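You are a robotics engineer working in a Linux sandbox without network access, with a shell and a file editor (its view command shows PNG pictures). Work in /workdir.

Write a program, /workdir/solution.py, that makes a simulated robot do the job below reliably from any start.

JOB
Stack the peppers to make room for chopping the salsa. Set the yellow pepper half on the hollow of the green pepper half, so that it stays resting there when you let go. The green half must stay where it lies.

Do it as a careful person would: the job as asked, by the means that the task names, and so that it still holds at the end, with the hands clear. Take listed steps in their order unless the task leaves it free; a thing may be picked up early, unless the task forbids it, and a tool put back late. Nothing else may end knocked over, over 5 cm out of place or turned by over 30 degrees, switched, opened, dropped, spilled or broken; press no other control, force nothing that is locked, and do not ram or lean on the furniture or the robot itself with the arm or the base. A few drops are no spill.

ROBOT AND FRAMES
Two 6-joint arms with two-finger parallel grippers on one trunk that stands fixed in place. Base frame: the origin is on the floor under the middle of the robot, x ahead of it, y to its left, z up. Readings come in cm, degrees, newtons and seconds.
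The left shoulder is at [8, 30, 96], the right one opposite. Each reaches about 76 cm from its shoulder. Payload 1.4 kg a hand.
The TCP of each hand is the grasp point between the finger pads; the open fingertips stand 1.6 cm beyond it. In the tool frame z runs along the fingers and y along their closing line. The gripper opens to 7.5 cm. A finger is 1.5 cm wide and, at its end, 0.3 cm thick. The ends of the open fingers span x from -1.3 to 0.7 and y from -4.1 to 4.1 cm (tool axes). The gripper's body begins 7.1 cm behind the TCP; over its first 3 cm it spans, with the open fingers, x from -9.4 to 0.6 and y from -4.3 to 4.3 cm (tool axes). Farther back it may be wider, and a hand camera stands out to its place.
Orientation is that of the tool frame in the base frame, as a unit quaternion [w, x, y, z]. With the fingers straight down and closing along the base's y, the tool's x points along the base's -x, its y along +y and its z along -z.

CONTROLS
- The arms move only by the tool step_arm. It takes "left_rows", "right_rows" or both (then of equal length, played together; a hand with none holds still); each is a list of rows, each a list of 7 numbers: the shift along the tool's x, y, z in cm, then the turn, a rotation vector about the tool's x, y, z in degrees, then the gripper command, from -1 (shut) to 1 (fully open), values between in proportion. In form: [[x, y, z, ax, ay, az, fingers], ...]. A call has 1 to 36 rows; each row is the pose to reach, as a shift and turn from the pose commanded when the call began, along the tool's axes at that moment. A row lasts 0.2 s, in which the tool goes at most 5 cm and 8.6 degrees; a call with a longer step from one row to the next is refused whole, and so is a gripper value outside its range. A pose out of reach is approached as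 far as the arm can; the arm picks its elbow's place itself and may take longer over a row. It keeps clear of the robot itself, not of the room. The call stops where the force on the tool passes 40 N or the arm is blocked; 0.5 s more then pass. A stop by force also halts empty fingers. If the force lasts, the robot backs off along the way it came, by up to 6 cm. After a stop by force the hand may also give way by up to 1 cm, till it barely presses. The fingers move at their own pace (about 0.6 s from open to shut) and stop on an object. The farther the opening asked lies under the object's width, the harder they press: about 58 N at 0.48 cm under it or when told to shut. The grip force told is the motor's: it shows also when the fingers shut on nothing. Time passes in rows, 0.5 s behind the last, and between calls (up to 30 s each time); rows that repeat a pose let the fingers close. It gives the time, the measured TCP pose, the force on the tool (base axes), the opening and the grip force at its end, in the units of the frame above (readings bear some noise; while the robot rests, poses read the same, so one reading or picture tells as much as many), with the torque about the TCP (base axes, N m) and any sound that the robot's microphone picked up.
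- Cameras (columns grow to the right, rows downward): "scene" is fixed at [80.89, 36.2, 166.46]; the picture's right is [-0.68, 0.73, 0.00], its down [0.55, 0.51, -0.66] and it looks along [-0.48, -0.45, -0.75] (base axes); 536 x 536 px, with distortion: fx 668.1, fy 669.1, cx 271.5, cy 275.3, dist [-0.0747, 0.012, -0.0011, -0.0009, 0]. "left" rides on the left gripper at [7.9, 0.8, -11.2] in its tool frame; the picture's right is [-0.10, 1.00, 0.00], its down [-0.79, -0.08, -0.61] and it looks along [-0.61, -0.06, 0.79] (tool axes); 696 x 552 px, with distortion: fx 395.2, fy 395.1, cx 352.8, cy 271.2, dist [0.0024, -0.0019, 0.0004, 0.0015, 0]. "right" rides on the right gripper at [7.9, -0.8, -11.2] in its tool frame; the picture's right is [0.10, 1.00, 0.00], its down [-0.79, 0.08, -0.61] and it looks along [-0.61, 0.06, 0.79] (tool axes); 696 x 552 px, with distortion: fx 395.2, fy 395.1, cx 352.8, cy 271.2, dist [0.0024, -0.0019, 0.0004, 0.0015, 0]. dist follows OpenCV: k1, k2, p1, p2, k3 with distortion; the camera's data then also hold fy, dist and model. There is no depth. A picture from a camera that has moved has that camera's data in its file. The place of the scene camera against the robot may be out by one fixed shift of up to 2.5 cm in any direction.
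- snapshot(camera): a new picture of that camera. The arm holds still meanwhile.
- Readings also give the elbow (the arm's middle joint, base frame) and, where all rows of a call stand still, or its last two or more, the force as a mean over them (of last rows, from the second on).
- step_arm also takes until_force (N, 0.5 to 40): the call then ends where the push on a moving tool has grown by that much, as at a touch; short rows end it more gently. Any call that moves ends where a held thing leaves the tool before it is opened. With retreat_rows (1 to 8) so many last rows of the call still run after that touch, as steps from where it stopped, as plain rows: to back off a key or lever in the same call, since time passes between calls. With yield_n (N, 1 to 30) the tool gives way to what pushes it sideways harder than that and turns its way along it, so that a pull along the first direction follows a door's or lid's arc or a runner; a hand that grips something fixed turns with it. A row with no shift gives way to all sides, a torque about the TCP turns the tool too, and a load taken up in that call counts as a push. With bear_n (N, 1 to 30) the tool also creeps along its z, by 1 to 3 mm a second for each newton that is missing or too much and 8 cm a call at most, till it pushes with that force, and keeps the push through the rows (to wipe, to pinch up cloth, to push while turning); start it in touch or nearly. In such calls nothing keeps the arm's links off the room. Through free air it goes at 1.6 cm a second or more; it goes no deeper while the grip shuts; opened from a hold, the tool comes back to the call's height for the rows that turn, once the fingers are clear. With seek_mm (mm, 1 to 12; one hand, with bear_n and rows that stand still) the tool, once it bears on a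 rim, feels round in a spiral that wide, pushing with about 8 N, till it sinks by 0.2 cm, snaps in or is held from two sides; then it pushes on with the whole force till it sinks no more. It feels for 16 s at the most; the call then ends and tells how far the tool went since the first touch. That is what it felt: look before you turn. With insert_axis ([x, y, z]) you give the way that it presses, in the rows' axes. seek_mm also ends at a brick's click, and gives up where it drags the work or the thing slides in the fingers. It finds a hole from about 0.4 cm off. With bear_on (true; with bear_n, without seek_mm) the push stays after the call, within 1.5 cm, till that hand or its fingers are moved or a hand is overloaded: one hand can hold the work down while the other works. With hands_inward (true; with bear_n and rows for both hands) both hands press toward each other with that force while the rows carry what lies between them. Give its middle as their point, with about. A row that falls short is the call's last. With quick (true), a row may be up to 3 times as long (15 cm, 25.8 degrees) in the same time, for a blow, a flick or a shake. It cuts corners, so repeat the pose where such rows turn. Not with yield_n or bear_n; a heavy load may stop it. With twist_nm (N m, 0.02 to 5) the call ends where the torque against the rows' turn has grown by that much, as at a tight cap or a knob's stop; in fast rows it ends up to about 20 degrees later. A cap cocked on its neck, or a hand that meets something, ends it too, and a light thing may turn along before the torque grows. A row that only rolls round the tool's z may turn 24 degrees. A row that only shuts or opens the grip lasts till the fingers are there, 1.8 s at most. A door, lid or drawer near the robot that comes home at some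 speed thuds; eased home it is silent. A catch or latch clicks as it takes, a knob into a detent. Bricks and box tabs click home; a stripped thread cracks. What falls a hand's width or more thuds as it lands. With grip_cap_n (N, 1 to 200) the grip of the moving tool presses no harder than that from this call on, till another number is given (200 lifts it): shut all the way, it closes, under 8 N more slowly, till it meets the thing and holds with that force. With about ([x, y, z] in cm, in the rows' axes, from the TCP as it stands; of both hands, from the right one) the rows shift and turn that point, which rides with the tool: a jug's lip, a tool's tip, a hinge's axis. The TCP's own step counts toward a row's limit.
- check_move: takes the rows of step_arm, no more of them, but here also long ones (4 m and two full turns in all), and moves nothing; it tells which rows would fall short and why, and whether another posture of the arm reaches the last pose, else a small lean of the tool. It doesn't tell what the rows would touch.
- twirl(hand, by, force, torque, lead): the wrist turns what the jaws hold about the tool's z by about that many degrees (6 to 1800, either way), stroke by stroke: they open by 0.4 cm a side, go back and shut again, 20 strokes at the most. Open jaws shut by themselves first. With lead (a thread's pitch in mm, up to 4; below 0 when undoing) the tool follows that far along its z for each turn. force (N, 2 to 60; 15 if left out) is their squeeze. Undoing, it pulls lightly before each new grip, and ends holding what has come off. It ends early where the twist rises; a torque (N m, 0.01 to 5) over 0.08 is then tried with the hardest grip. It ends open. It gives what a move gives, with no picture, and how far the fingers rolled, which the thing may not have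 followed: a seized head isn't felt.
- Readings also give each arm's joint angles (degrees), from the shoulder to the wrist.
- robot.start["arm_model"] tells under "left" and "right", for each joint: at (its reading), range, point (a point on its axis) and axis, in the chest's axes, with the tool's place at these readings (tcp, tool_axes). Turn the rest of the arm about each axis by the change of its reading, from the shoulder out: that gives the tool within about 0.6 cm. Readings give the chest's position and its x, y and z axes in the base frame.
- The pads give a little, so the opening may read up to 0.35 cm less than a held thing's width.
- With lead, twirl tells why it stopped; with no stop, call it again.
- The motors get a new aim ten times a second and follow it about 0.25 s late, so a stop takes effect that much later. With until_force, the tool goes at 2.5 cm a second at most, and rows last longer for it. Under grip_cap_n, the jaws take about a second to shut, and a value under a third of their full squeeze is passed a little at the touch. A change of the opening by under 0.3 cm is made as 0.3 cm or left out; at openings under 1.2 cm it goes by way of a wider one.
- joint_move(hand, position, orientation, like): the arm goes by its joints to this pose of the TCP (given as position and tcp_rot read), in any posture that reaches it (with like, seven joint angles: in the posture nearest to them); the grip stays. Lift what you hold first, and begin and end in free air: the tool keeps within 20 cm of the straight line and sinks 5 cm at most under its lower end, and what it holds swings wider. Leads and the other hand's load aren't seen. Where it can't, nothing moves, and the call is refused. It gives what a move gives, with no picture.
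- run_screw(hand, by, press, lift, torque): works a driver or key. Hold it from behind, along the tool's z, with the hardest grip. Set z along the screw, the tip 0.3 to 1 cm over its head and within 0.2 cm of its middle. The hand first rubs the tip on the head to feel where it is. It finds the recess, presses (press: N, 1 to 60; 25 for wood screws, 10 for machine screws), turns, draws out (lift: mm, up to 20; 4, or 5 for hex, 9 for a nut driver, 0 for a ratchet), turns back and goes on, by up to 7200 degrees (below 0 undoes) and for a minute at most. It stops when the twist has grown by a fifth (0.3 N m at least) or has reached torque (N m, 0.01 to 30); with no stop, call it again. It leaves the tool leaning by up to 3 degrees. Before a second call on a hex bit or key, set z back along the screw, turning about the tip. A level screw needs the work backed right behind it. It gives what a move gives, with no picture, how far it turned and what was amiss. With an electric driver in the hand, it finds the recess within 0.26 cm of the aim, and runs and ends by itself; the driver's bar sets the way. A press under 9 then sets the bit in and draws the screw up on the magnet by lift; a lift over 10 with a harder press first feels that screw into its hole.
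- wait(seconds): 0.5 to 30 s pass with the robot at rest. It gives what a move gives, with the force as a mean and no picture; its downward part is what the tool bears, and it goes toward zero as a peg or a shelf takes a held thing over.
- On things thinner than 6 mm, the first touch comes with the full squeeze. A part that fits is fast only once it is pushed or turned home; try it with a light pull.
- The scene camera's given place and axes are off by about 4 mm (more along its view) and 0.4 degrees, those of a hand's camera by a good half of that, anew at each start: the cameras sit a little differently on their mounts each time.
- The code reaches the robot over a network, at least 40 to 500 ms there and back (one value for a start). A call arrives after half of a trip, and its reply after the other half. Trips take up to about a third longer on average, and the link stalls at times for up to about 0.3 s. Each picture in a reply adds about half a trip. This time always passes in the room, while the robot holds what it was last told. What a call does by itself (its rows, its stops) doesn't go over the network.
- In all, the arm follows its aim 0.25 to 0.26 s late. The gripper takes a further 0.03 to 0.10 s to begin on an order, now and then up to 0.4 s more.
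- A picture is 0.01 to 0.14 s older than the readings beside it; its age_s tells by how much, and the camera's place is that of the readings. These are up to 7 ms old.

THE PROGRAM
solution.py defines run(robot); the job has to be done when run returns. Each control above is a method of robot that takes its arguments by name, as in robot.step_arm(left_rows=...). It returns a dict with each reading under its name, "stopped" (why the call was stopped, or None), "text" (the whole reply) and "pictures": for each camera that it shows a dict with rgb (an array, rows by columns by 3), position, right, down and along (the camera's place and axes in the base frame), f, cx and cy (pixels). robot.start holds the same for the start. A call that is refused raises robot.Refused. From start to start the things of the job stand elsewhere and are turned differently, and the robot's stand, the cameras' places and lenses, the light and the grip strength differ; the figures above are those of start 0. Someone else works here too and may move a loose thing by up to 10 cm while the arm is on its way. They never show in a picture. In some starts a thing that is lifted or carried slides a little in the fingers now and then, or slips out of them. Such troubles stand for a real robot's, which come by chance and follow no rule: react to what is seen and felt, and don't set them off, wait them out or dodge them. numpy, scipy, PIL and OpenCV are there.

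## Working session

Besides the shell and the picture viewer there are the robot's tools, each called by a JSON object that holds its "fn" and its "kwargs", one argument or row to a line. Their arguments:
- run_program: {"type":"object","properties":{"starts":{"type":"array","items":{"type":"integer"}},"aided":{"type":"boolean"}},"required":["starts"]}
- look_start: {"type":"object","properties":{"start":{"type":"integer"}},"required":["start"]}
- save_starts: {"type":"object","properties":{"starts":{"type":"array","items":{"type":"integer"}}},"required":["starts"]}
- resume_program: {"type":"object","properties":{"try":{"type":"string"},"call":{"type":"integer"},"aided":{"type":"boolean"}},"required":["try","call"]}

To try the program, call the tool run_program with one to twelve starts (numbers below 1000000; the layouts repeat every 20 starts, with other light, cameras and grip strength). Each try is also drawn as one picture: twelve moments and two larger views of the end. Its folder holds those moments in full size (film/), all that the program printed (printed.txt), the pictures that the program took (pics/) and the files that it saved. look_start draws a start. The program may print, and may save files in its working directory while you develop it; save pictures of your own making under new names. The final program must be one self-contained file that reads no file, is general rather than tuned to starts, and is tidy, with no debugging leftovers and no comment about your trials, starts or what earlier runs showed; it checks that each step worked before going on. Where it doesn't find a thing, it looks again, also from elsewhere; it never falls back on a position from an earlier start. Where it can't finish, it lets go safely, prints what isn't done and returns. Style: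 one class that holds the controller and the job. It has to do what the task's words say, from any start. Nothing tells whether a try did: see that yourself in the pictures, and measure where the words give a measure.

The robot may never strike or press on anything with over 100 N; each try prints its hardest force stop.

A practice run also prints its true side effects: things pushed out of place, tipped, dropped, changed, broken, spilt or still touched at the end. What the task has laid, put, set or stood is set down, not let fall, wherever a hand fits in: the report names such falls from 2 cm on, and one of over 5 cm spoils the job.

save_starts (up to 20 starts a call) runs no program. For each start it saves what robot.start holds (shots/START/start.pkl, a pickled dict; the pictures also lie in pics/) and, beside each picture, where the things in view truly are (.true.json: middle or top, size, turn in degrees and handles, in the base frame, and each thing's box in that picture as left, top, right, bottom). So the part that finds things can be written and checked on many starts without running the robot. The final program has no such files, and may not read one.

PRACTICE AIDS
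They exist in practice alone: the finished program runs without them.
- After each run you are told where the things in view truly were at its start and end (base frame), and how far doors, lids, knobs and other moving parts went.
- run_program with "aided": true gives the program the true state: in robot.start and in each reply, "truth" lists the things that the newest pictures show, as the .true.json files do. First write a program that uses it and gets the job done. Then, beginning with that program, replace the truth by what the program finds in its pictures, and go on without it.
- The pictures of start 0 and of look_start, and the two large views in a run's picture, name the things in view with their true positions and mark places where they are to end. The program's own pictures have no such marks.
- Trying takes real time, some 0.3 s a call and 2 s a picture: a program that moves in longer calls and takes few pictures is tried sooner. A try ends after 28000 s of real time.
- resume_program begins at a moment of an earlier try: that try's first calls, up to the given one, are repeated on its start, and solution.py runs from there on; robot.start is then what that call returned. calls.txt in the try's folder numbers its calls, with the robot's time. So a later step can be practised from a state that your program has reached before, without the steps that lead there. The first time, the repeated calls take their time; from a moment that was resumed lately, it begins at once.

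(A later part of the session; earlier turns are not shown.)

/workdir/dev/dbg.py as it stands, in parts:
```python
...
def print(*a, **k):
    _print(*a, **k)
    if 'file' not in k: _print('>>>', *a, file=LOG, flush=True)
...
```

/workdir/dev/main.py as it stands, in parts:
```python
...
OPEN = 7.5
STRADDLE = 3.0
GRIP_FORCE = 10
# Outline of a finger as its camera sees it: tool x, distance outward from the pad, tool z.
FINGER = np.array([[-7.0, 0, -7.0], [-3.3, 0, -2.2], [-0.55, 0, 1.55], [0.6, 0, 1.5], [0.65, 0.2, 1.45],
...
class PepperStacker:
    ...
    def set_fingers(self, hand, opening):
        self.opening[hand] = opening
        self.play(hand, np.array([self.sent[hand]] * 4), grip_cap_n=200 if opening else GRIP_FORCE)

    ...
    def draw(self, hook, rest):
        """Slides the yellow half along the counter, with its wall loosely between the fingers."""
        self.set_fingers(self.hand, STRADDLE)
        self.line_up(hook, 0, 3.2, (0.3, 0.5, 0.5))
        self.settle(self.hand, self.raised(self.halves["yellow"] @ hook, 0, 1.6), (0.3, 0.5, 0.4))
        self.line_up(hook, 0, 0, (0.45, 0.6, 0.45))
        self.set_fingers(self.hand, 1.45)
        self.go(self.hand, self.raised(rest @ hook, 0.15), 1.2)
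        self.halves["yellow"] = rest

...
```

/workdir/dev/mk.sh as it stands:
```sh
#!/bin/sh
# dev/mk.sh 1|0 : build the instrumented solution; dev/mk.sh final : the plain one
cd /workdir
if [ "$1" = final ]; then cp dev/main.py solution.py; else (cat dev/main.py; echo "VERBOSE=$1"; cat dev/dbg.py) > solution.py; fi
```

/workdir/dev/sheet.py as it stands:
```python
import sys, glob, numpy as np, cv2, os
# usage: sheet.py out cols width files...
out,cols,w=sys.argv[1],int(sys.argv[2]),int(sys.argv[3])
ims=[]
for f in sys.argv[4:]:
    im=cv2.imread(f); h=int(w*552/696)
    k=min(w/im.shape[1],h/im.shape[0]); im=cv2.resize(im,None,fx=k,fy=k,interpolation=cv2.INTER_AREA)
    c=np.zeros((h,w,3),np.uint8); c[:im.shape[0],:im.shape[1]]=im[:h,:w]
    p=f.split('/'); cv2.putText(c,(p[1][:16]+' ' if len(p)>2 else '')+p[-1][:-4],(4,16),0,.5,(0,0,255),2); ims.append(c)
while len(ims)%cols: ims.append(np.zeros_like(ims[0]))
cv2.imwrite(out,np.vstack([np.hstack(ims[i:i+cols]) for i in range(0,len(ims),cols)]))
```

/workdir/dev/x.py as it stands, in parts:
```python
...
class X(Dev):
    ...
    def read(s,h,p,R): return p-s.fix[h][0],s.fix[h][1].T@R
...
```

{"fn": "run_program", "kwargs": {
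  "starts": [203,223,243,212,232,218,238,214,216,200,217,219]
}}

```text
start 203: the program ran to its end; ended at 103 s after 54 calls; force stops 0; side effects: none; picture: runs/027_start203/film.png
truly, at the start (base frame, cm): yellow pepper half middle [67.0, 7.4, 91.5], turned -58.0 degrees; green pepper half middle [54.4, -10.9, 91.8], turned -76.0 degrees; teaspoon middle [61.0, 55.0, 90.7], turned -82.0 degrees; pastry brush middle [69.0, 57.0, 90.6], turned -75.0 degrees; right middle cupboard door middle [49.9, -27.6, 50.5], turned to 0.0 degrees (shut 0.0, open 108.0); left middle cupboard door middle [49.9, 17.2, 50.5], turned to 0.0 degrees (shut 0.0, open 108.0); stock cube middle [82.9, -24.4, 92.3], turned -90.0 degrees; pepper bowl middle [83.7, -30.8, 93.7], turned -90.0 degrees
truly, at the end (base frame, cm): yellow pepper half middle [54.6, -10.9, 94.6], turned -76.0 degrees; green pepper half middle [54.4, -11.0, 91.8], turned -77.0 degrees; teaspoon middle [61.0, 55.0, 90.7], turned -82.0 degrees
truly, parts that move: right middle cupboard door turns from 0 (shut) to 108 (open) degrees: 0 at the start, 0 to 0 on the way, 0 at the end; left middle cupboard door turns from 0 (shut) to 108 (open) degrees: 0 at the start, 0 to 0 on the way, 0 at the end
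The yellow half rests on the hollow of the green half.

start 223: the program ran to its end; ended at 141 s after 81 calls; force stops 0; side effects: none; picture: runs/027_start223/film.png
truly, at the start (base frame, cm): yellow pepper half middle [67.0, 7.4, 91.5], turned -58.0 degrees; green pepper half middle [54.4, -10.9, 91.8], turned -76.0 degrees; teaspoon middle [61.0, 55.0, 90.7], turned -82.0 degrees; pastry brush middle [69.0, 57.0, 90.6], turned -75.0 degrees; right middle cupboard door middle [49.9, -27.6, 50.5], turned to 0.0 degrees (shut 0.0, open 108.0); left middle cupboard door middle [49.9, 17.2, 50.5], turned to 0.0 degrees (shut 0.0, open 108.0); stock cube middle [82.9, -24.4, 92.3], turned -90.0 degrees; pepper bowl middle [83.7, -30.8, 93.7], turned -90.0 degrees
truly, at the end (base frame, cm): yellow pepper half middle [54.9, -10.7, 94.7], turned -64.0 degrees; green pepper half middle [54.4, -11.0, 91.8], turned -75.0 degrees; teaspoon middle [61.0, 55.0, 90.7], turned -82.0 degrees
truly, parts that move: right middle cupboard door turns from 0 (shut) to 108 (open) degrees: 0 at the start, 0 to 0 on the way, 0 at the end; left middle cupboard door turns from 0 (shut) to 108 (open) degrees: 0 at the start, 0 to 0 on the way, 0 at the end
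A step failed: the left arm stopped short: stopped in row 1 (left hand): the held thing left the tool; the commanded pose is now the measured one.
The yellow half rests on the hollow of the green half.

start 243: the program ran to its end; ended at 140 s after 72 calls; force stops 0; side effects: none; picture: runs/027_start243/film.png
truly, at the start (base frame, cm): yellow pepper half middle [67.0, 7.4, 91.5], turned -58.0 degrees; green pepper half middle [54.4, -10.9, 91.8], turned -76.0 degrees; teaspoon middle [61.0, 55.0, 90.7], turned -82.0 degrees; pastry brush middle [69.0, 57.0, 90.6], turned -75.0 degrees; right middle cupboard door middle [49.9, -27.6, 50.5], turned to 0.0 degrees (shut 0.0, open 108.0); left middle cupboard door middle [49.9, 17.2, 50.5], turned to 0.0 degrees (shut 0.0, open 108.0); stock cube middle [82.9, -24.4, 92.3], turned -90.0 degrees; pepper bowl middle [83.7, -30.8, 93.7], turned -90.0 degrees
truly, at the end (base frame, cm): yellow pepper half middle [54.5, -10.9, 94.6], turned -74.0 degrees; green pepper half middle [54.4, -10.9, 91.8], turned -75.0 degrees; teaspoon middle [61.0, 55.0, 90.7], turned -82.0 degrees
truly, parts that move: right middle cupboard door turns from 0 (shut) to 108 (open) degrees: 0 at the start, 0 to 0 on the way, 0 at the end; left middle cupboard door turns from 0 (shut) to 108 (open) degrees: 0 at the start, 0 to 0 on the way, 0 at the end
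A step failed: the left arm stopped short: stopped in row 1 (left hand): the held thing left the tool; the commanded pose is now the measured one.
The yellow half rests on the hollow of the green half.

start 212: the program ran to its end; ended at 94 s after 50 calls; force stops 0; side effects: none; picture: runs/027_start212/film.png
truly, at the start (base frame, cm): yellow pepper half middle [57.4, 0.7, 91.5], turned 103.0 degrees; green pepper half middle [46.4, -3.3, 91.8], turned 71.0 degrees; left middle cupboard door middle [39.9, 27.2, 50.5], turned to 0.0 degrees (shut 0.0, open 108.0); right middle cupboard door middle [39.9, -17.6, 50.5], turned to 0.0 degrees (shut 0.0, open 108.0); pepper bowl middle [73.7, -20.8, 93.7], turned -90.0 degrees; stock cube middle [72.9, -14.4, 92.3], turned -90.0 degrees
truly, at the end (base frame, cm): yellow pepper half middle [46.2, -3.2, 94.6], turned 56.0 degrees; green pepper half middle [46.4, -3.3, 91.8], turned 71.0 degrees; kitchen scale tare button middle [50.8, -83.1, 91.9], slid to -0.0 (shut 0.0, open 0.2)
truly, parts that move: left middle cupboard door turns from 0 (shut) to 108 (open) degrees: 0 at the start, 0 to 0 on the way, 0 at the end; right middle cupboard door turns from 0 (shut) to 108 (open) degrees: 0 at the start, 0 to 0 on the way, 0 at the end; kitchen scale tare button slides from 0 (shut) to 2 (open) mm: -0 at the start, -0 to -0 on the way, -0 at the end
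The yellow half rests on the hollow of the green half.

start 232: the program ran to its end; ended at 93 s after 49 calls; force stops 0; side effects: none; picture: runs/027_start232/film.png
truly, at the start (base frame, cm): yellow pepper half middle [57.4, 0.7, 91.5], turned 103.0 degrees; green pepper half middle [46.4, -3.3, 91.8], turned 71.0 degrees; left middle cupboard door middle [39.9, 27.2, 50.5], turned to 0.0 degrees (shut 0.0, open 108.0); right middle cupboard door middle [39.9, -17.6, 50.5], turned to 0.0 degrees (shut 0.0, open 108.0); pepper bowl middle [73.7, -20.8, 93.7], turned -90.0 degrees; stock cube middle [72.9, -14.4, 92.3], turned -90.0 degrees
truly, at the end (base frame, cm): yellow pepper half middle [46.4, -3.2, 94.7], turned 50.0 degrees; green pepper half middle [46.5, -3.3, 91.8], turned 70.0 degrees; kitchen scale tare button middle [50.8, -83.1, 91.9], slid to -0.0 (shut 0.0, open 0.2)
truly, parts that move: left middle cupboard door turns from 0 (shut) to 108 (open) degrees: 0 at the start, 0 to 0 on the way, 0 at the end; right middle cupboard door turns from 0 (shut) to 108 (open) degrees: 0 at the start, 0 to 0 on the way, 0 at the end; kitchen scale tare button slides from 0 (shut) to 2 (open) mm: -0 at the start, -0 to -0 on the way, -0 at the end
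The yellow half rests on the hollow of the green half.

start 218: the program ran to its end; ended at 120 s after 59 calls; force stops 0; side effects: none; picture: runs/027_start218/film.png
truly, at the start (base frame, cm): yellow pepper half middle [63.2, 7.2, 91.5], turned -56.0 degrees; green pepper half middle [50.2, -21.4, 91.8], turned -145.0 degrees; teaspoon middle [61.0, 55.0, 90.7], turned -82.0 degrees; pastry brush middle [69.0, 57.0, 90.6], turned -75.0 degrees; left middle cupboard door middle [49.9, 17.2, 50.5], turned to 0.0 degrees (shut 0.0, open 108.0); right middle cupboard door middle [49.9, -27.6, 50.5], turned to 0.0 degrees (shut 0.0, open 108.0)
truly, at the end (base frame, cm): yellow pepper half middle [50.0, -21.7, 94.6], turned -59.0 degrees; green pepper half middle [50.1, -21.4, 91.8], turned -145.0 degrees
truly, parts that move: left middle cupboard door turns from 0 (shut) to 108 (open) degrees: 0 at the start, 0 to 0 on the way, 0 at the end; right middle cupboard door turns from 0 (shut) to 108 (open) degrees: 0 at the start, 0 to 0 on the way, 0 at the end
The yellow half rests on the hollow of the green half.

start 238: the program ran to its end; ended at 114 s after 56 calls; force stops 0; side effects: none; picture: runs/027_start238/film.png
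truly, at the start (base frame, cm): yellow pepper half middle [63.2, 7.2, 91.5], turned -56.0 degrees; green pepper half middle [50.2, -21.4, 91.8], turned -145.0 degrees; teaspoon middle [61.0, 55.0, 90.7], turned -82.0 degrees; pastry brush middle [69.0, 57.0, 90.6], turned -75.0 degrees; left middle cupboard door middle [49.9, 17.2, 50.5], turned to 0.0 degrees (shut 0.0, open 108.0); right middle cupboard door middle [49.9, -27.6, 50.5], turned to 0.0 degrees (shut 0.0, open 108.0)
truly, at the end (base frame, cm): yellow pepper half middle [49.9, -21.6, 94.7], turned -79.0 degrees; green pepper half middle [50.2, -21.4, 91.8], turned -145.0 degrees; teaspoon middle [61.0, 55.0, 90.7], turned -82.0 degrees
truly, parts that move: left middle cupboard door turns from 0 (shut) to 108 (open) degrees: 0 at the start, 0 to 0 on the way, 0 at the end; right middle cupboard door turns from 0 (shut) to 108 (open) degrees: 0 at the start, 0 to 0 on the way, 0 at the end
The yellow half rests on the hollow of the green half.

start 214: the program ran to its end; ended at 70 s after 31 calls; force stops 0; side effects: none; picture: runs/027_start214/film.png
truly, at the start (base frame, cm): yellow pepper half middle [51.2, 9.0, 91.5], turned -146.0 degrees; green pepper half middle [45.3, -18.6, 91.8], turned -85.0 degrees; pastry brush middle [54.0, 67.0, 90.6], turned -75.0 degrees; kitchen scale middle [54.0, -77.0, 90.9], turned -86.0 degrees
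truly, at the end (base frame, cm): yellow pepper half middle [45.7, -19.0, 94.7], turned -148.0 degrees; green pepper half middle [45.4, -18.7, 91.8], turned -85.0 degrees; kitchen scale tare button middle [45.8, -83.1, 91.9], slid to -0.0 (shut 0.0, open 0.2); kitchen scale middle [54.0, -77.0, 90.9], turned -86.0 degrees
truly, parts that move: kitchen scale tare button slides from 0 (shut) to 2 (open) mm: -0 at the start, -0 to -0 on the way, -0 at the end
The yellow half rests on the hollow of the green half.

start 216: the program ran to its end; ended at 99 s after 58 calls; force stops 0; side effects: none; picture: runs/027_start216/film.png
truly, at the start (base frame, cm): yellow pepper half middle [51.1, 10.7, 91.5], turned 75.0 degrees; green pepper half middle [50.8, -19.3, 91.8], turned 94.0 degrees; teaspoon middle [56.0, 60.0, 90.7], turned -82.0 degrees; right middle cupboard door middle [44.9, -22.6, 50.5], turned to 0.0 degrees (shut 0.0, open 108.0); left middle cupboard door middle [44.9, 22.2, 50.5], turned to 0.0 degrees (shut 0.0, open 108.0)
truly, at the end (base frame, cm): yellow pepper half middle [50.7, -19.1, 94.6], turned 98.0 degrees; green pepper half middle [50.8, -19.3, 91.8], turned 93.0 degrees; teaspoon middle [56.0, 60.0, 90.7], turned -82.0 degrees
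truly, parts that move: right middle cupboard door turns from 0 (shut) to 108 (open) degrees: 0 at the start, 0 to 0 on the way, 0 at the end; left middle cupboard door turns from 0 (shut) to 108 (open) degrees: 0 at the start, 0 to 0 on the way, 0 at the end
The yellow half rests on the hollow of the green half.

start 200: the program ran to its end; ended at 62 s after 30 calls; force stops 0; side effects: none; picture: runs/027_start200/film.png
truly, at the start (base frame, cm): yellow pepper half middle [50.3, 12.1, 91.5], turned -176.0 degrees; green pepper half middle [52.2, -13.9, 91.8], turned -53.0 degrees; kitchen scale tare button middle [45.8, -78.1, 91.9], slid to -0.0 (shut 0.0, open 0.2); kitchen scale middle [54.0, -72.0, 90.9], turned -86.0 degrees; teaspoon middle [46.0, 70.0, 90.7], turned -82.0 degrees
truly, at the end (base frame, cm): yellow pepper half middle [52.4, -13.6, 94.7], turned -179.0 degrees; green pepper half middle [52.3, -13.9, 91.8], turned -53.0 degrees; teaspoon middle [46.0, 70.0, 90.7], turned -82.0 degrees; kitchen scale tare button middle [45.8, -78.1, 91.9], slid to -0.0 (shut 0.0, open 0.2); kitchen scale middle [54.0, -72.0, 90.9], turned -86.0 degrees; pastry brush middle [54.0, 72.0, 90.6], turned -75.0 degrees
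truly, parts that move: kitchen scale tare button slides from 0 (shut) to 2 (open) mm: -0 at the start, -0 to -0 on the way, -0 at the end; top pan unit pan drawer slides from 0 (shut) to 475 (open) mm: 0 at the start, 0 to 0 on the way, 0 at the end
The yellow half rests on the hollow of the green half.

start 217: the program ran to its end; ended at 61 s after 36 calls; force stops 0; side effects: none; picture: runs/027_start217/film.png
truly, at the start (base frame, cm): yellow pepper half middle [57.8, 15.0, 91.5], turned 69.0 degrees; green pepper half middle [49.7, -11.1, 91.8], turned 130.0 degrees; left middle cupboard door middle [44.9, 32.2, 50.5], turned to 0.0 degrees (shut 0.0, open 108.0); right middle cupboard door middle [44.9, -12.6, 50.5], turned to 0.0 degrees (shut 0.0, open 108.0)
truly, at the end (base frame, cm): yellow pepper half middle [49.5, -11.3, 94.6], turned 50.0 degrees; green pepper half middle [49.7, -11.1, 91.8], turned 130.0 degrees; teaspoon middle [56.0, 70.0, 90.7], turned -82.0 degrees; kitchen scale tare button middle [55.8, -78.1, 91.9], slid to -0.0 (shut 0.0, open 0.2)
truly, parts that move: left middle cupboard door turns from 0 (shut) to 108 (open) degrees: 0 at the start, 0 to 0 on the way, 0 at the end; right middle cupboard door turns from 0 (shut) to 108 (open) degrees: 0 at the start, 0 to 0 on the way, 0 at the end; kitchen scale tare button slides from 0 (shut) to 2 (open) mm: -0 at the start, -0 to -0 on the way, -0 at the end
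The yellow half rests on the hollow of the green half.

start 219: the program ran to its end; ended at 60 s after 32 calls; force stops 0; side effects: none; picture: runs/027_start219/film.png
truly, at the start (base frame, cm): yellow pepper half middle [48.1, 1.3, 91.5], turned 58.0 degrees; green pepper half middle [43.8, -14.6, 91.8], turned 164.0 degrees; pastry brush middle [54.0, 67.0, 90.6], turned -75.0 degrees; kitchen scale middle [54.0, -77.0, 90.9], turned -86.0 degrees
truly, at the end (base frame, cm): yellow pepper half middle [43.7, -14.7, 94.7], turned 38.0 degrees; green pepper half middle [43.7, -14.7, 91.8], turned 164.0 degrees; kitchen scale tare button middle [45.8, -83.1, 91.9], slid to -0.0 (shut 0.0, open 0.2); kitchen scale middle [54.0, -77.0, 90.9], turned -86.0 degrees
truly, parts that move: kitchen scale tare button slides from 0 (shut) to 2 (open) mm: -0 at the start, -0 to -0 on the way, -0 at the end
The yellow half rests on the hollow of the green half.
```

```bash
cd /workdir && cut -c1-170 runs/027_start223/log.txt | head -75; echo; cut -c1-170 runs/027_start243/log.txt | head -60
```

```text
[1|2.1]   mv l 6 tool [39.7  29.68 95.9 ] lag [-0.14 -0.04 -0.68] gap 7.5 0.1 F [-0.8, 0.2, -1.4] 
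[2|5.9]   mv l 16 tool [ 19.92  53.83 101.75] lag [-0.09 -0.19 -0.25] gap 7.5 0.0 F [-0.4, -0.9, -2.1] 
[3|7.7]   mv r 6 tool [ 39.67 -29.87  95.74] lag [-0.14  0.09 -0.69] gap 7.5 0.0 F [-1.7, -0.5, -3.7] 
[4|11.5]   mv r 16 tool [ 19.9  -53.73 101.54] lag [-0.11  0.25 -0.46] gap 7.5 0.1 F [1.3, 0.8, -3.1] 
[5|11.5] search green True ['s'] mid [ 54.43 -12.52  91.8 ] yaw -78 tilt 0 iou [0.94]
[5|11.5] search yellow True ['s'] mid [67.23  6.21 91.5 ] yaw -53 tilt 0 iou [0.92]
[5|11.5] PLAN left draw ypr [ 88.38  -0.   -40.  ] slack 1.7 (array([55.23,  6.21, 90.  ]), -53)
[7|20.7]   mv l 29 tool [60.6   6.33 99.73] lag [-0.03  0.14  0.45] gap 7.5 0.1 F [-4.9, 3.6, -2.1] 
[8|20.7]   look left 999 fix [-0.1  -1.02 -0.75] [ 3.17  1.71 -2.26] mount [  7.86   0.7  -11.19]
[8|20.7] search yellow True ['l', 's'] mid [67.17  6.25 91.5 ] yaw -58 tilt 0 iou [0.97 0.91]
[8|20.7] track yellow True ['l'] mid [67.17  6.27 91.5 ] yaw -58 tilt 0 iou [0.97]
[8|20.7] PLAN left draw ypr [ 83.13  -0.   -40.  ] slack 2.1 (array([52.17,  6.27, 90.  ]), -58)
[9|24.7]   mv l 4 tool [60.51  5.26 98.98] lag [-0.02  0.09  0.45] gap 3.04 0.1 F [-4.4, 1.9, -0.8] 
[10|26.7]   mv l 7 tool [61.67  6.42 95.08] lag [-0.09 -0.22  0.63] gap 3.04 0.1 F [-0.2, -0.9, 2.1] 
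[11|26.7]   look left 999 fix [-0.24 -1.28 -0.76] [ 3.09  1.52 -2.43] mount [  7.86   0.7  -11.19]
[11|26.7] track yellow True ['l'] mid [67.22  6.26 91.5 ] yaw -59 tilt 0 iou [0.97]
[12|28.7]   mv l 3 tool [62.41  6.81 93.14] lag [-0.49 -0.02  0.1 ] gap 3.04 0.0 F [-7.7, 1.0, -0.6] 
[13|29.7]   mv l 1 tool [62.95  6.57 93.84] lag [-0.35 -0.06  0.27] gap 3.04 0.1 F [-2.3, 1.1, 1.3] 
[14|30.9]   mv l 3 tool [63.76  6.47 92.63] lag [-0.42 -0.07  0.46] gap 3.04 0.0 F [-7.6, 1.6, -0.3] 
[15|30.9]   look left 999 fix [-0.25 -1.27 -0.78] [ 2.96  1.54 -2.49] mount [  7.86   0.7  -11.19]
[15|30.9] track yellow True ['l'] mid [67.19  6.25 91.5 ] yaw -59 tilt 0 iou [0.97]
[16|33.1]   mv l 4 tool [63.81  6.42 92.72] lag [0. 0. 0.] gap 1.5 0.7 F [0.3, -1.6, 0.5] 
>>> A step failed: the left arm stopped short: stopped in row 1 (left hand): the held thing left the tool; the commanded pose is now the measured one.
[17|34.7]   mv l 4 tool [63.79  6.43 92.66] lag [-0.02  0.01 -0.06] gap 3.0 0.0 F [2.5, -1.2, -0.1] 
[18|36.9]   mv l 8 tool [60.21  7.15 98.06] lag [ 0.4   0.14 -0.59] gap 3.0 0.0 F [6.0, -1.4, 0.0] 
[19|36.9]   look left 999 fix [-0.14 -1.03 -0.87] [ 3.1   1.54 -2.29] mount [  7.86   0.7  -11.19]
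[21|44.4]   mv l 28 tool [ 19.88  52.69 101.17] lag [ 0.01 -0.3   0.04] gap 7.47 0.0 F [-1.0, -3.4, -0.8] 
[22|44.4] track green True ['s'] mid [ 54.43 -12.53  91.8 ] yaw -79 tilt 0 iou [0.94]
[22|44.4] search yellow True ['s'] mid [67.84  6.09 91.5 ] yaw -49 tilt 0 iou [0.92]
[22|44.4] PLAN left draw ypr [-87.4   0.   47. ] slack 1.4 (array([52.84,  3.09, 90.  ]), -49)
[24|54.8]   mv l 36 tool [60.52  6.77 99.09] lag [-0.19  0.61  0.25] gap 7.47 0.0 F [-4.2, 3.8, -1.0] 
[25|54.8]   look left 999 fix [ 0.43 -0.7  -0.26] [ 3.6   2.3  -2.05] mount [  7.86   0.7  -11.19]
[25|54.8] search yellow True ['l', 's'] mid [67.9   6.12 91.5 ] yaw -53 tilt 0 iou [0.97 0.92]
[25|54.8] track yellow True ['l'] mid [67.89  6.12 91.5 ] yaw -54 tilt 0 iou [0.97]
[25|54.8] PLAN left draw ypr [-92.4   0.   40. ] slack 1.2 (array([52.89,  3.12, 90.  ]), -54)
[26|58.6]   mv l 4 tool [61.29  6.9  99.72] lag [0.01 0.41 0.27] gap 3.0 0.1 F [-0.1, 0.4, 0.4] 
[27|60.6]   mv l 7 tool [62.39  6.27 95.17] lag [-0.08 -0.07  0.54] gap 3.0 0.1 F [-7.7, 3.8, -0.5] 
[28|61.4]   mv l 1 tool [62.47  6.91 94.05] lag [-0.09  0.09 -0.31] gap 3.0 0.1 F [6.2, -4.5, 2.3] 
[29|62.5]   mv l 2 tool [62.41  6.83 94.13] lag [-0.15  0.17 -1.08] gap 3.0 0.0 F [-1.2, 1.0, -2.4] 
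[30|63.5]   mv l 2 tool [62.53  6.7  94.82] lag [-0.1   0.12 -1.16] gap 3.0 0.1 F [1.6, 0.0, -2.3] 
[31|63.5]   look left 999 fix [ 0.3  -0.93 -0.48] [ 3.24  2.08 -2.62] mount [  7.86   0.7  -11.19]
[31|63.5] track yellow True ['l'] mid [67.89  6.14 91.5 ] yaw -54 tilt 0 iou [0.97]
[32|65.2]   mv l 2 tool [63.43  6.52 95.53] lag [-0.17 -0.08  0.7 ] gap 3.0 0.0 F [-5.9, 3.2, -0.2] 
[33|66.4]   mv l 3 tool [63.51  6.56 93.56] lag [-0.15 -0.23  0.58] gap 3.0 0.1 F [-0.6, 1.1, 1.6] 
[34|67.6]   mv l 3 tool [64.36  6.64 92.36] lag [-0.31 -0.27  0.5 ] gap 3.0 0.1 F [-11.4, 6.8, -0.9] 
[35|67.6]   look left 999 fix [ 0.27 -1.   -0.32] [ 2.97  2.08 -2.7 ] mount [  7.86   0.7  -11.19]
[35|67.6] track yellow True ['l'] mid [67.95  6.2  91.5 ] yaw -53 tilt 0 iou [0.97]
[36|70.1]   mv l 4 tool [64.44  6.65 92.59] lag [-0.2  -0.19  0.57] gap 1.43 0.4 F [-7.6, 3.1, -1.4] 
[37|74.9]   mv l 21 tool [49.71  3.88 92.17] lag [ 0.18  0.22 -0.43] gap 1.43 0.1 F [3.9, -2.3, 1.1] 
[38|76.6]   mv l 4 tool [49.92  3.8  92.62] lag [0.39 0.14 0.02] gap 3.02 0.0 F [4.6, -2.6, 0.6] 
[39|78.8]   mv l 8 tool [45.57  3.99 97.56] lag [ 0.07  0.12 -0.99] gap 3.02 0.1 F [4.5, -3.7, -1.5] 
[40|78.8]   look left 999 fix [ 0.4  -0.71 -0.18] [ 3.73  1.64 -2.43] mount [  7.86   0.7  -11.19]
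[41|80.2]   mv l 1 tool [45.7   4.28 98.86] lag [ 0.07  0.12 -0.96] gap 3.02 0.1 F [1.1, -0.7, -3.0] 
[43|89.0]   mv l 37 tool [ 20.23  53.14 101.99] lag [-0.18 -0.17  0.17] gap 7.5 0.2 F [-1.4, -2.9, -2.4] 
[44|89.0] track green True ['l', 's'] mid [ 54.47 -12.55  91.8 ] yaw -77 tilt 0 iou [0.   0.94]
[44|89.0] track yellow True ['l', 's'] mid [54.    3.68 91.56] yaw -53 tilt 1 iou [0.96 0.94]
[44|89.0] PLAN right stack ypr [ 34.43 -40.     0.  ] slack 2.0 
[46|97.8]   mv r 30 tool [50.82  1.76 99.84] lag [-0.27  0.15  0.61] gap 7.5 0.1 F [-0.8, -2.4, -1.6] 
[47|97.8]   look right 999 fix [ 0.13 -1.59 -0.25] [-2.94 -0.61 -0.16] mount [  7.99  -0.76 -11.06]
[47|97.8] search yellow True ['r', 's'] mid [54.    3.69 91.5 ] yaw -59 tilt 0 iou [0.96 0.92]
[47|97.8] track yellow True ['r'] mid [54.    3.71 91.5 ] yaw -59 tilt 0 iou [0.96]
[47|97.8] PLAN right stack ypr [ 30.72 -40.    -0.  ] slack 1.8 
[48|101.7]   mv r 9 tool [53.32  3.55 95.45] lag [-0.61  0.19  0.66] gap 7.5 0.1 F [-3.7, -2.8, -0.5] 
[49|102.5]   mv r 1 tool [53.52  3.65 95.24] lag [-0.76  0.32  0.5 ] gap 7.5 0.0 F [-9.2, -7.9, -2.6] 
[50|103.4]   mv r 1 tool [53.9   3.73 95.18] lag [-0.53  0.54  0.28] gap 7.5 0.1 F [5.7, 3.7, 2.1] 
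[51|103.4]   look right 999 fix [ 0.   -1.4  -0.43] [-2.96 -0.62  0.05] mount [  7.99  -0.76 -11.06]
[51|103.4] track yellow True ['r'] mid [54.    3.65 91.5 ] yaw -60 tilt 0 iou [0.95]
[52|104.8]   mv r 1 tool [53.6   3.66 94.88] lag [-0.59  0.75 -0.24] gap 7.5 0.0 F [3.0, 2.1, 0.0] 
[53|105.8]   mv r 1 tool [53.57  3.36 94.67] lag [-0.68  0.67 -0.96] gap 7.5 0.1 F [-0.4, -0.6, -1.3] 
[54|106.7]   mv r 1 tool [53.64  3.39 95.23] lag [-0.7   0.61 -1.13] gap 7.5 0.1 F [3.9, 3.4, -1.2] 
[55|106.7]   look right 999 fix [-0.02 -1.35 -0.47] [-2.97 -0.61  0.06] mount [  7.99  -0.76 -11.06]
[55|106.7] track yellow True ['r'] mid [54.    3.67 91.5 ] yaw -60 tilt 0 iou [0.95]
[56|108.8]   mv r 4 tool [53.6   3.35 92.69] lag [-0.76  0.49 -0.84] gap 7.5 0.0 F [6.2, 5.6, 1.3] 
[57|108.8]   look right 999 fix [-0.06 -1.35 -0.47] [-3.02 -0.54 -0.01] mount [  7.99  -0.76 -11.06]
[57|108.8] track yellow True ['r'] mid [53.93  3.61 91.5 ] yaw -61 tilt 0 iou [0.94]

[1|2.1]   mv l 6 tool [39.7  30.28 96.05] lag [-0.13 -0.02 -0.63] gap 7.5 0.1 F [-2.9, -0.3, -3.0] 
[2|6.0]   mv l 16 tool [ 19.89  53.79 101.52] lag [-0.11 -0.21 -0.47] gap 7.5 0.2 F [0.9, 0.1, -0.4] 
[3|7.8]   mv r 6 tool [ 39.7  -30.18  95.87] lag [-0.11 -0.03 -0.66] gap 7.5 0.0 F [0.5, -0.3, -2.7] 
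[4|11.7]   mv r 16 tool [ 20.03 -53.77 101.8 ] lag [ 0.03  0.23 -0.19] gap 7.5 0.0 F [-1.8, 2.7, -2.2] 
[5|11.7] search green True ['s'] mid [ 55.42 -12.21  91.8 ] yaw -74 tilt 0 iou [0.94]
[5|11.7] search yellow True ['s'] mid [68.26  6.27 91.5 ] yaw -53 tilt 0 iou [0.91]
[5|11.7] PLAN left draw ypr [ 88.39   0.   -40.  ] slack 1.8 (array([56.26,  6.27, 90.  ]), -53)
[7|21.2]   mv l 29 tool [61.58  6.41 99.8 ] lag [-0.08  0.16  0.52] gap 7.5 0.0 F [-7.1, 4.6, -3.1] 
[8|21.2]   look left 999 fix [ 0.94 -0.79 -0.67] [ 2.88  1.95 -2.7 ] mount [  7.8    0.85 -11.13]
[8|21.2] search yellow True ['l', 's'] mid [68.33  6.43 91.5 ] yaw -57 tilt 0 iou [0.96 0.89]
[8|21.2] track yellow True ['l'] mid [68.32  6.5  91.5 ] yaw -59 tilt 0 iou [0.96]
[8|21.2] PLAN left draw ypr [ 82.38  -0.   -40.  ] slack 2.2 (array([53.32,  6.5 , 90.  ]), -59)
[9|25.3]   mv l 4 tool [62.46  5.59 99.07] lag [-0.14  0.13  0.46] gap 2.98 0.0 F [-5.1, 3.4, -2.0] 
[10|27.1]   mv l 6 tool [62.94  6.68 93.76] lag [-0.1  -0.21 -0.68] gap 2.98 0.0 F [2.7, -1.9, 2.0] 
[11|28.2]   mv l 2 tool [62.91  7.06 94.78] lag [-0.09 -0.16 -0.8 ] gap 2.98 0.1 F [5.9, -4.5, 0.8] 
[12|28.2]   look left 999 fix [ 0.81 -1.1  -0.85] [ 2.88  1.91 -2.84] mount [  7.8    0.85 -11.13]
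[12|28.2] track yellow True ['l'] mid [68.34  6.45 91.5 ] yaw -59 tilt 0 iou [0.95]
[13|30.0]   mv l 2 tool [63.63  6.86 95.09] lag [-0.4  -0.13  0.62] gap 2.98 0.1 F [-5.8, 0.5, 1.8] 
[14|31.1]   mv l 2 tool [64.03  6.81 93.44] lag [-0.3  -0.15  0.38] gap 2.98 0.0 F [-5.8, 1.2, -0.9] 
[15|32.2]   mv l 2 tool [64.92  6.61 92.49] lag [-0.34 -0.23  0.43] gap 2.98 0.1 F [-10.8, 3.2, -0.7] 
[16|32.2]   look left 999 fix [ 0.84 -1.1  -0.79] [ 2.87  1.78 -2.95] mount [  7.8    0.85 -11.13]
[16|32.2] track yellow True ['l'] mid [68.35  6.44 91.5 ] yaw -59 tilt 0 iou [0.95]
[17|34.0]   mv l 4 tool [64.96  6.63 92.58] lag [0. 0. 0.] gap 1.27 0.9 F [-1.9, 1.2, 0.0] 
>>> A step failed: the left arm stopped short: stopped in row 1 (left hand): the held thing left the tool; the commanded pose is now the measured one.
[18|35.6]   mv l 4 tool [64.9   6.58 92.57] lag [-0.06 -0.05 -0.01] gap 2.98 0.1 F [-2.3, 1.2, -1.3] 
[19|37.9]   mv l 8 tool [61.32  7.15 97.98] lag [ 0.35  0.   -0.55] gap 2.98 0.1 F [6.3, -2.1, 1.2] 
[20|37.9]   look left 999 fix [ 0.89 -0.78 -0.81] [ 2.77  1.78 -2.74] mount [  7.8    0.85 -11.13]
[22|45.6]   mv l 28 tool [ 20.9   52.83 100.98] lag [ 0.01 -0.39 -0.2 ] gap 7.5 0.0 F [-0.5, -3.2, -1.6] 
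[23|45.6] track green True ['s'] mid [ 55.42 -12.2   91.8 ] yaw -77 tilt 0 iou [0.94]
[23|45.6] search yellow True ['s'] mid [68.57  5.57 91.5 ] yaw -73 tilt 0 iou [0.92]
[23|45.6] PLAN left draw ypr [-100.77    0.     40.  ] slack 1.5 (array([53.57,  2.57, 90.  ]), -73)
[25|56.8]   mv l 39 tool [62.04  7.69 99.64] lag [-0.13  0.42  0.26] gap 7.5 0.1 F [-4.9, 3.6, -1.0] 
[26|56.8]   look left 999 fix [ 1.41 -0.6  -0.28] [ 3.33  0.98 -2.42] mount [  7.8    0.85 -11.13]
[26|56.8] search yellow True ['l', 's'] mid [68.63  5.67 91.5 ] yaw -73 tilt 0 iou [0.96 0.92]
[26|56.8] track yellow True ['l'] mid [68.64  5.72 91.5 ] yaw -73 tilt 0 iou [0.96]
[26|56.8] PLAN left draw ypr [-100.17    0.     40.  ] slack 1.6 (array([53.64,  2.72, 90.  ]), -73)
[27|60.7]   mv l 4 tool [ 62.58   7.77 100.17] lag [-0.11  0.32  0.26] gap 2.98 0.1 F [-5.2, 2.5, -1.4] 
[28|63.0]   mv l 8 tool [63.54  7.06 95.74] lag [0.05 0.24 1.  ] gap 2.98 0.1 F [-0.5, 0.9, 1.0] 
[29|64.0]   mv l 2 tool [63.38  6.98 94.76] lag [0.06 0.07 0.76] gap 2.98 0.1 F [-6.6, 4.4, -0.5] 
[30|64.0]   look left 999 fix [ 1.46 -0.58 -0.31] [ 3.27  1.1  -2.42] mount [  7.8    0.85 -11.13]
[30|64.0] track yellow True ['l'] mid [68.66  5.74 91.5 ] yaw -73 tilt 0 iou [0.97]
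[31|65.9]   mv l 2 tool [64.1   6.94 93.29] lag [-0.23  0.05  0.28] gap 2.98 0.2 F [-8.2, 4.0, -1.2] 
[32|66.7]   mv l 1 tool [64.58  6.76 93.97] lag [-0.05 -0.15  0.47] gap 2.98 0.0 F [-10.5, 5.8, -1.9] 
[33|68.0]   mv l 3 tool [65.06  6.82 92.62] lag [-0.39 -0.12  0.54] gap 2.98 0.0 F [-7.9, 3.1, -0.1] 
[34|68.0]   look left 999 fix [ 1.35 -0.88 -0.34] [ 3.25  1.15 -2.87] mount [  7.8    0.85 -11.13]
[34|68.0] track yellow True ['l'] mid [68.66  5.77 91.5 ] yaw -72 tilt 0 iou [0.97]
[35|75.0]   mv l 4 tool [65.1   6.47 92.62] lag [-0.24 -0.17  0.57] gap 1.48 0.7 F [-1.8, 0.7, 1.1] 
[36|79.9]   mv l 21 tool [50.68  3.85 92.25] lag [ 0.28  0.06 -0.45] gap 1.48 0.1 F [4.5, -3.1, 0.3] 
[37|81.5]   mv l 4 tool [50.87  3.78 92.53] lag [ 0.47 -0.01 -0.17] gap 2.98 0.1 F [4.6, -3.2, -0.2] 
[38|83.8]   mv l 8 tool [46.71  4.5  97.93] lag [ 0.23 -0.03 -0.75] gap 2.98 0.0 F [2.5, 0.2, -0.7] 
[39|83.8]   look left 999 fix [ 1.41 -0.5  -0.37] [ 3.81  0.5  -2.53] mount [  7.8    0.85 -11.13]
[41|93.5]   mv l 39 tool [ 21.24  53.25 101.47] lag [-0.17 -0.25 -0.15] gap 7.5 0.2 F [-1.2, -3.2, -2.9] 
[42|93.5] track green True ['l', 's'] mid [ 55.38 -12.16  91.8 ] yaw -79 tilt 0 iou [0.   0.92]
[42|93.5] track yellow True ['l', 's'] mid [54.77  3.32 91.7 ] yaw -74 tilt 3 iou [0.97 0.94]
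[42|93.5] PLAN right stack ypr [ 17.18 -40.     0.  ] slack 1.5 
[44|102.4]   mv r 30 tool [51.45  2.15 99.59] lag [-0.04  0.02  0.36] gap 7.5 0.0 F [-6.8, -5.7, -3.0] 
[45|102.4]   look right 999 fix [ 1.09 -1.16 -0.17] [-2.97 -0.91 -0.33] mount [  8.32  -0.85 -11.71]
[45|102.4] search yellow True ['r', 's'] mid [54.89  3.22 91.5 ] yaw -81 tilt 0 iou [0.95 0.93]
[45|102.4] track yellow True ['r'] mid [54.94  3.3  91.5 ] yaw -76 tilt 0 iou [0.95]
[45|102.4] PLAN right stack ypr [ 13.57 -40.     0.  ] slack 1.6 
```

```bash
cd /workdir && sed -n 20,26p runs/027_start223/calls.txt | cut -c1-250; ls runs/027_start223/pics/*.png | head -12; python3 dev/sheet.py dev/s.png 3 600 runs/027_start223/v015.jpg $(ls runs/027_start223/pics/0*_left.png | sed -n 5p) runs/027_start223/v035.jpg runs/027_start243/v016.jpg $(ls runs/027_start243/pics/0*_left.png | sed -n 5p) runs/027_start243/v034.jpg; python3 - <<'E'
import pickle
for d,n in (('027_start223',16),('027_start243',17),('027_start243',35)):
    st,log=pickle.load(open(f'/workdir/runs/{d}/log.pkl','rb')); print(log[n-1][2]['text'][:700]); print()
E
```

```text
20 43.0 s step_arm
21 44.4 s step_arm
22 44.5 s snapshot
23 51.8 s step_arm
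24 54.8 s step_arm
25 54.9 s snapshot
26 58.6 s step_arm
runs/027_start223/pics/000_left.png
runs/027_start223/pics/000_right.png
runs/027_start223/pics/000_scene.png
runs/027_start223/pics/007_scene.png
runs/027_start223/pics/011_left.png
runs/027_start223/pics/015_left.png
runs/027_start223/pics/020_left.png
runs/027_start223/pics/025_left.png
runs/027_start223/pics/029_scene.png
runs/027_start223/pics/033_left.png
runs/027_start223/pics/040_left.png
runs/027_start223/pics/045_left.png
time_s: 33.1
left_position: [64.06, 7.69, 93.5]
left_tcp_rot: [0.225, -0.637, 0.681, -0.283]
left_ft_force: [0.3, -1.6, 0.5]
left_mean force: [-4.27, 0.63, 0.29]
left_moment: [0.0, -0.03, 0.04]
left_finger_gap: 1.5
left_gripper_force: 0.7
left_joint angles: [19.0, 43.8, 0.0, 69.0, 25.4, 97.0, 102.4]
left_elbow: [25.2, 23.43, 115.1]
right_position: [19.95, -53.76, 101.66]
right_tcp_rot: [0.142, 0.49, 0.856, -0.083]
right_ft_force: [0.6, 0.7, -0.6]
right_mean force: [0.38, -0.1, -0.97]
right_moment: [0.0, -0.02, 0.06]
right_finger_gap: 7.5
right_gripper_force: 0.0
right_joint angles: [-59.5, -6.6, 0.0, 102.2, 65.5, 90.2, 0.0]
right_elbow: [5.49, -29.1, 122.2]
left joints allow a turn about the

time_s: 34.0
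left_position: [64.12, 7.73, 93.37]
left_tcp_rot: [0.228, -0.638, 0.681, -0.277]
left_ft_force: [-1.9, 1.2, 0.0]
left_mean force: [-1.39, 0.2, 0.45]
left_moment: [-0.01, 0.01, 0.0]
left_finger_gap: 1.27
left_gripper_force: 0.9
left_joint angles: [19.1, 44.1, 0.0, 68.6, 25.8, 97.8, 102.4]
left_elbow: [25.31, 23.3, 114.99]
right_position: [20.02, -53.86, 101.85]
right_tcp_rot: [0.146, 0.492, 0.854, -0.086]
right_ft_force: [0.0, -0.1, -0.1]
right_mean force: [-0.33, 0.96, -0.5]
right_moment: [0.08, 0.01, 0.02]
right_finger_gap: 7.5
right_gripper_force: 0.1
right_joint angles: [-59.5, -6.9, 0.0, 102.1, 65.3, 90.3, 0.3]
right_elbow: [5.4, -28.98, 122.19]
left joints allow a turn abou

time_s: 75.0
left_position: [63.75, 7.35, 92.96]
left_tcp_rot: [0.284, 0.695, 0.625, 0.215]
left_ft_force: [-1.8, 0.7, 1.1]
left_mean force: [-3.0, 1.06, 0.79]
left_moment: [0.02, 0.09, 0.0]
left_finger_gap: 1.48
left_gripper_force: 0.7
left_joint angles: [28.3, 51.3, 0.0, 55.3, 33.0, 101.5, -72.1]
left_elbow: [25.88, 19.32, 112.51]
right_position: [20.03, -53.85, 101.85]
right_tcp_rot: [0.146, 0.491, 0.854, -0.085]
right_ft_force: [-0.1, 0.0, -0.6]
right_mean force: [0.05, 0.12, -0.13]
right_moment: [0.02, 0.06, 0.06]
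right_finger_gap: 7.5
right_gripper_force: 0.0
right_joint angles: [-59.4, -6.9, 0.0, 102.1, 65.3, 90.3, 0.3]
right_elbow: [5.4, -28.98, 122.19]
left joints allow a turn about
```

View /workdir/dev/s.png

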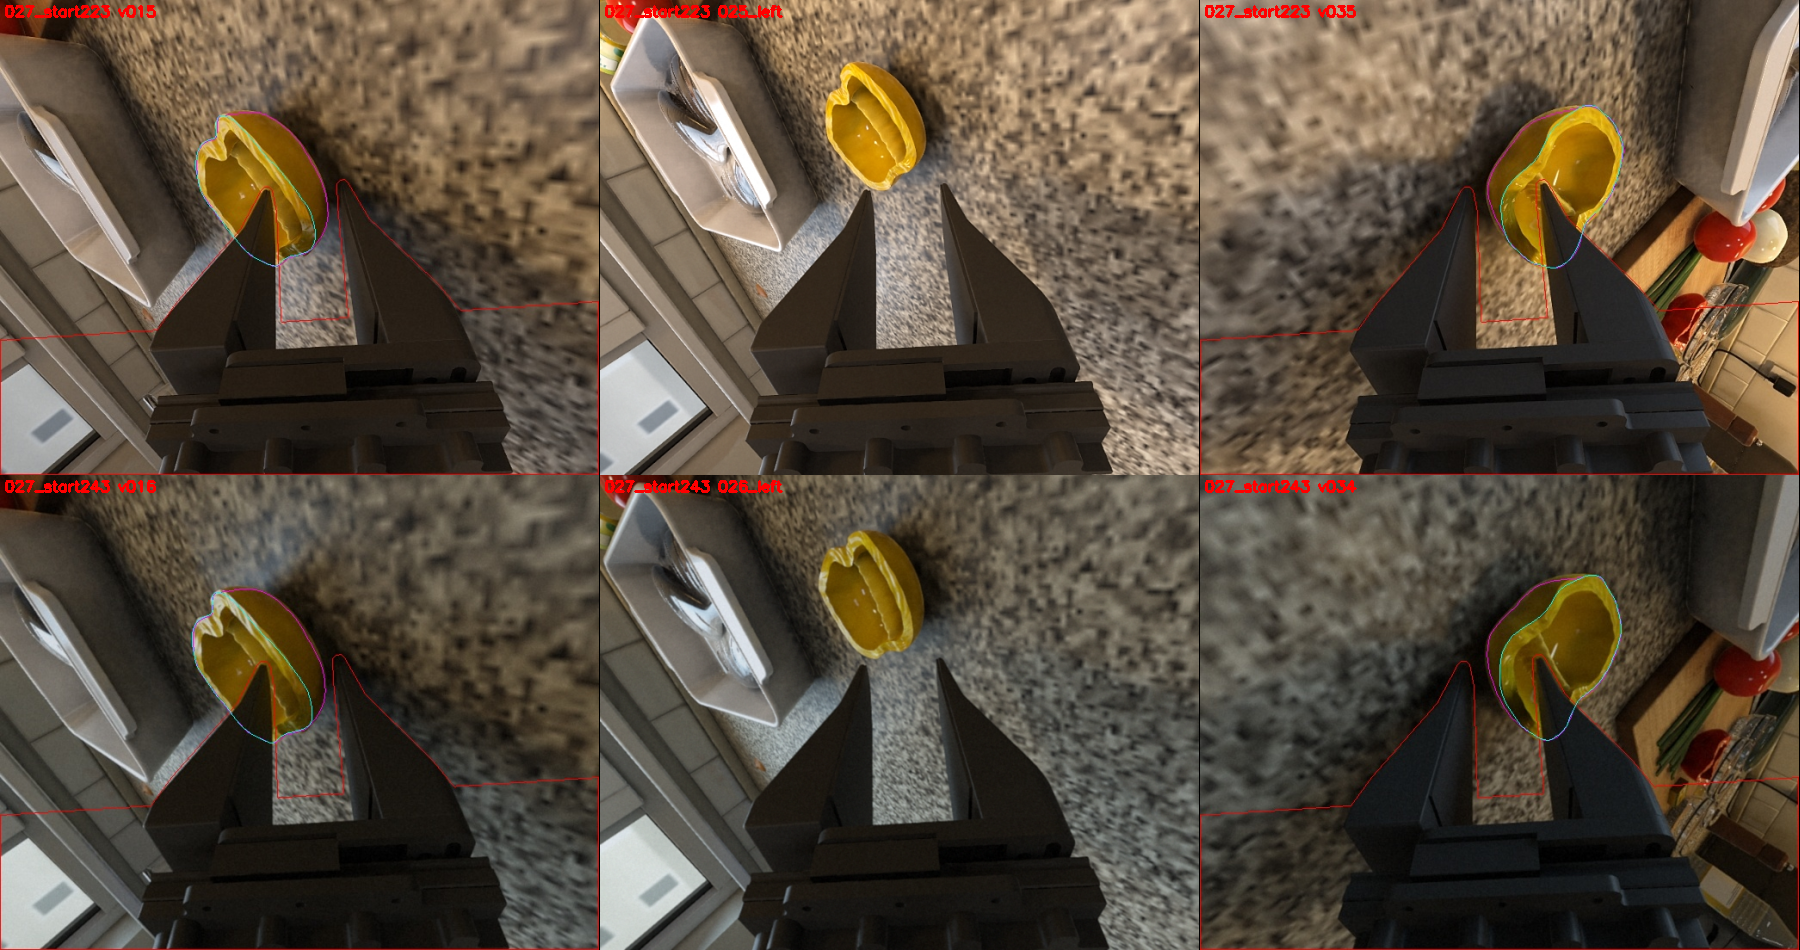

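```bash
cd /workdir && python3 - <<'E'
s=open('dev/main.py').read()
def rep(o,n):
    global s
    assert s.count(o)==1,(s.count(o),o); s=s.replace(o,n)
rep('''        self.set_fingers(self.hand, 1.45)
''','''        with contextlib.suppress(RuntimeError):  # the arm reports a loss if the loose wall shifts between the pads
            self.set_fingers(self.hand, SNUG)
''')
rep('''STRADDLE = 3.0
''','''STRADDLE = 3.0
SNUG = 1.45
''')
rep("grip_cap_n=200 if opening else GRIP_FORCE)","grip_cap_n=GRIP_FORCE if opening <= SNUG else 200)")
open('dev/main.py','w').write(s)
E
dev/mk.sh 1; awk 'length>120' dev/main.py; cut -c1-170 runs/027_start216/log.txt | grep -v " mv \| look "
```

```text
[5|11.6] search green True ['s'] mid [ 49.6  -18.97  91.8 ] yaw 95 tilt 0 iou [0.93]
[5|11.6] search yellow True ['s'] mid [49.83 11.19 91.5 ] yaw 73 tilt 0 iou [0.94]
[5|11.6] PLAN left shift ypr [-16.72 -25.     0.  ] slack 3.8 (array([46.83,  8.19, 90.  ]), 113)
[7|19.2] search yellow True ['l', 's'] mid [49.68 11.1  91.5 ] yaw 71 tilt 0 iou [0.95 0.93]
[7|19.2] track yellow True ['l'] mid [49.61 11.04 91.5 ] yaw 74 tilt 0 iou [0.96]
[7|19.2] PLAN left shift ypr [-15.67 -25.     0.  ] slack 3.2 (array([46.61,  5.04, 90.  ]), 94)
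[10|24.2] track yellow True ['l'] mid [49.64 11.   91.5 ] yaw 74 tilt 0 iou [0.97]
[12|26.4] track yellow True ['l'] mid [49.64 10.96 91.5 ] yaw 74 tilt 0 iou [0.97]
[14|29.1] track yellow True ['l'] mid [49.61 10.84 91.53] yaw 74 tilt 2 iou [0.98]
[16|32.2] track yellow True ['l'] mid [49.41 10.96 95.92] yaw 73 tilt 3 iou [0.98]
[18|34.7] track yellow True ['l'] mid [46.49  4.99 96.19] yaw 91 tilt 8 iou [0.97]
[26|49.8] track green True ['l', 's'] mid [ 49.6  -18.98  91.8 ] yaw 95 tilt 0 iou [0.   0.93]
[26|49.8] track yellow True ['l', 's'] mid [46.69  5.13 91.53] yaw 100 tilt 2 iou [0.96 0.93]
[26|49.8] PLAN right stack ypr [ 10.47 -35.    -0.  ] slack 2.5 
[29|58.3] search yellow True ['r', 's'] mid [46.8   5.15 91.5 ] yaw 98 tilt 0 iou [0.95 0.92]
[29|58.3] track yellow True ['r'] mid [46.75  5.1  91.5 ] yaw 98 tilt 0 iou [0.95]
[29|58.3] PLAN right stack ypr [  8.12 -35.     0.  ] slack 1.9 
[33|64.3] track yellow True ['r'] mid [46.71  5.08 91.5 ] yaw 98 tilt 0 iou [0.95]
[37|68.2] track yellow True ['r'] mid [46.74  5.14 91.5 ] yaw 98 tilt 0 iou [0.94]
[39|71.0] track yellow True ['r'] mid [46.78  4.81 91.46] yaw 97 tilt 4 iou [0.96]
[44|76.6] track yellow True ['r'] mid [46.86  4.85 95.96] yaw 97 tilt 5 iou [0.96]
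[48|83.0] track yellow True ['r'] mid [ 48.16 -10.98  97.1 ] yaw 97 tilt 5 iou [0.97]
[50|86.1] track yellow True ['r'] mid [ 49.04 -18.87  95.97] yaw 95 tilt 5 iou [0.93]
[50|86.1] track green True ['r'] mid [ 49.58 -18.94  91.8 ] yaw 97 tilt 0 iou [0.97]
[58|98.9] track green True ['r', 's'] mid [ 49.47 -19.04  91.8 ] yaw 94 tilt 0 iou [0.97 0.  ]
[58|98.9] track yellow True ['r', 's'] mid [ 49.43 -18.85  94.26] yaw 96 tilt 7 iou [0.95 0.89]
>>> The yellow half rests on the hollow of the green half.
```

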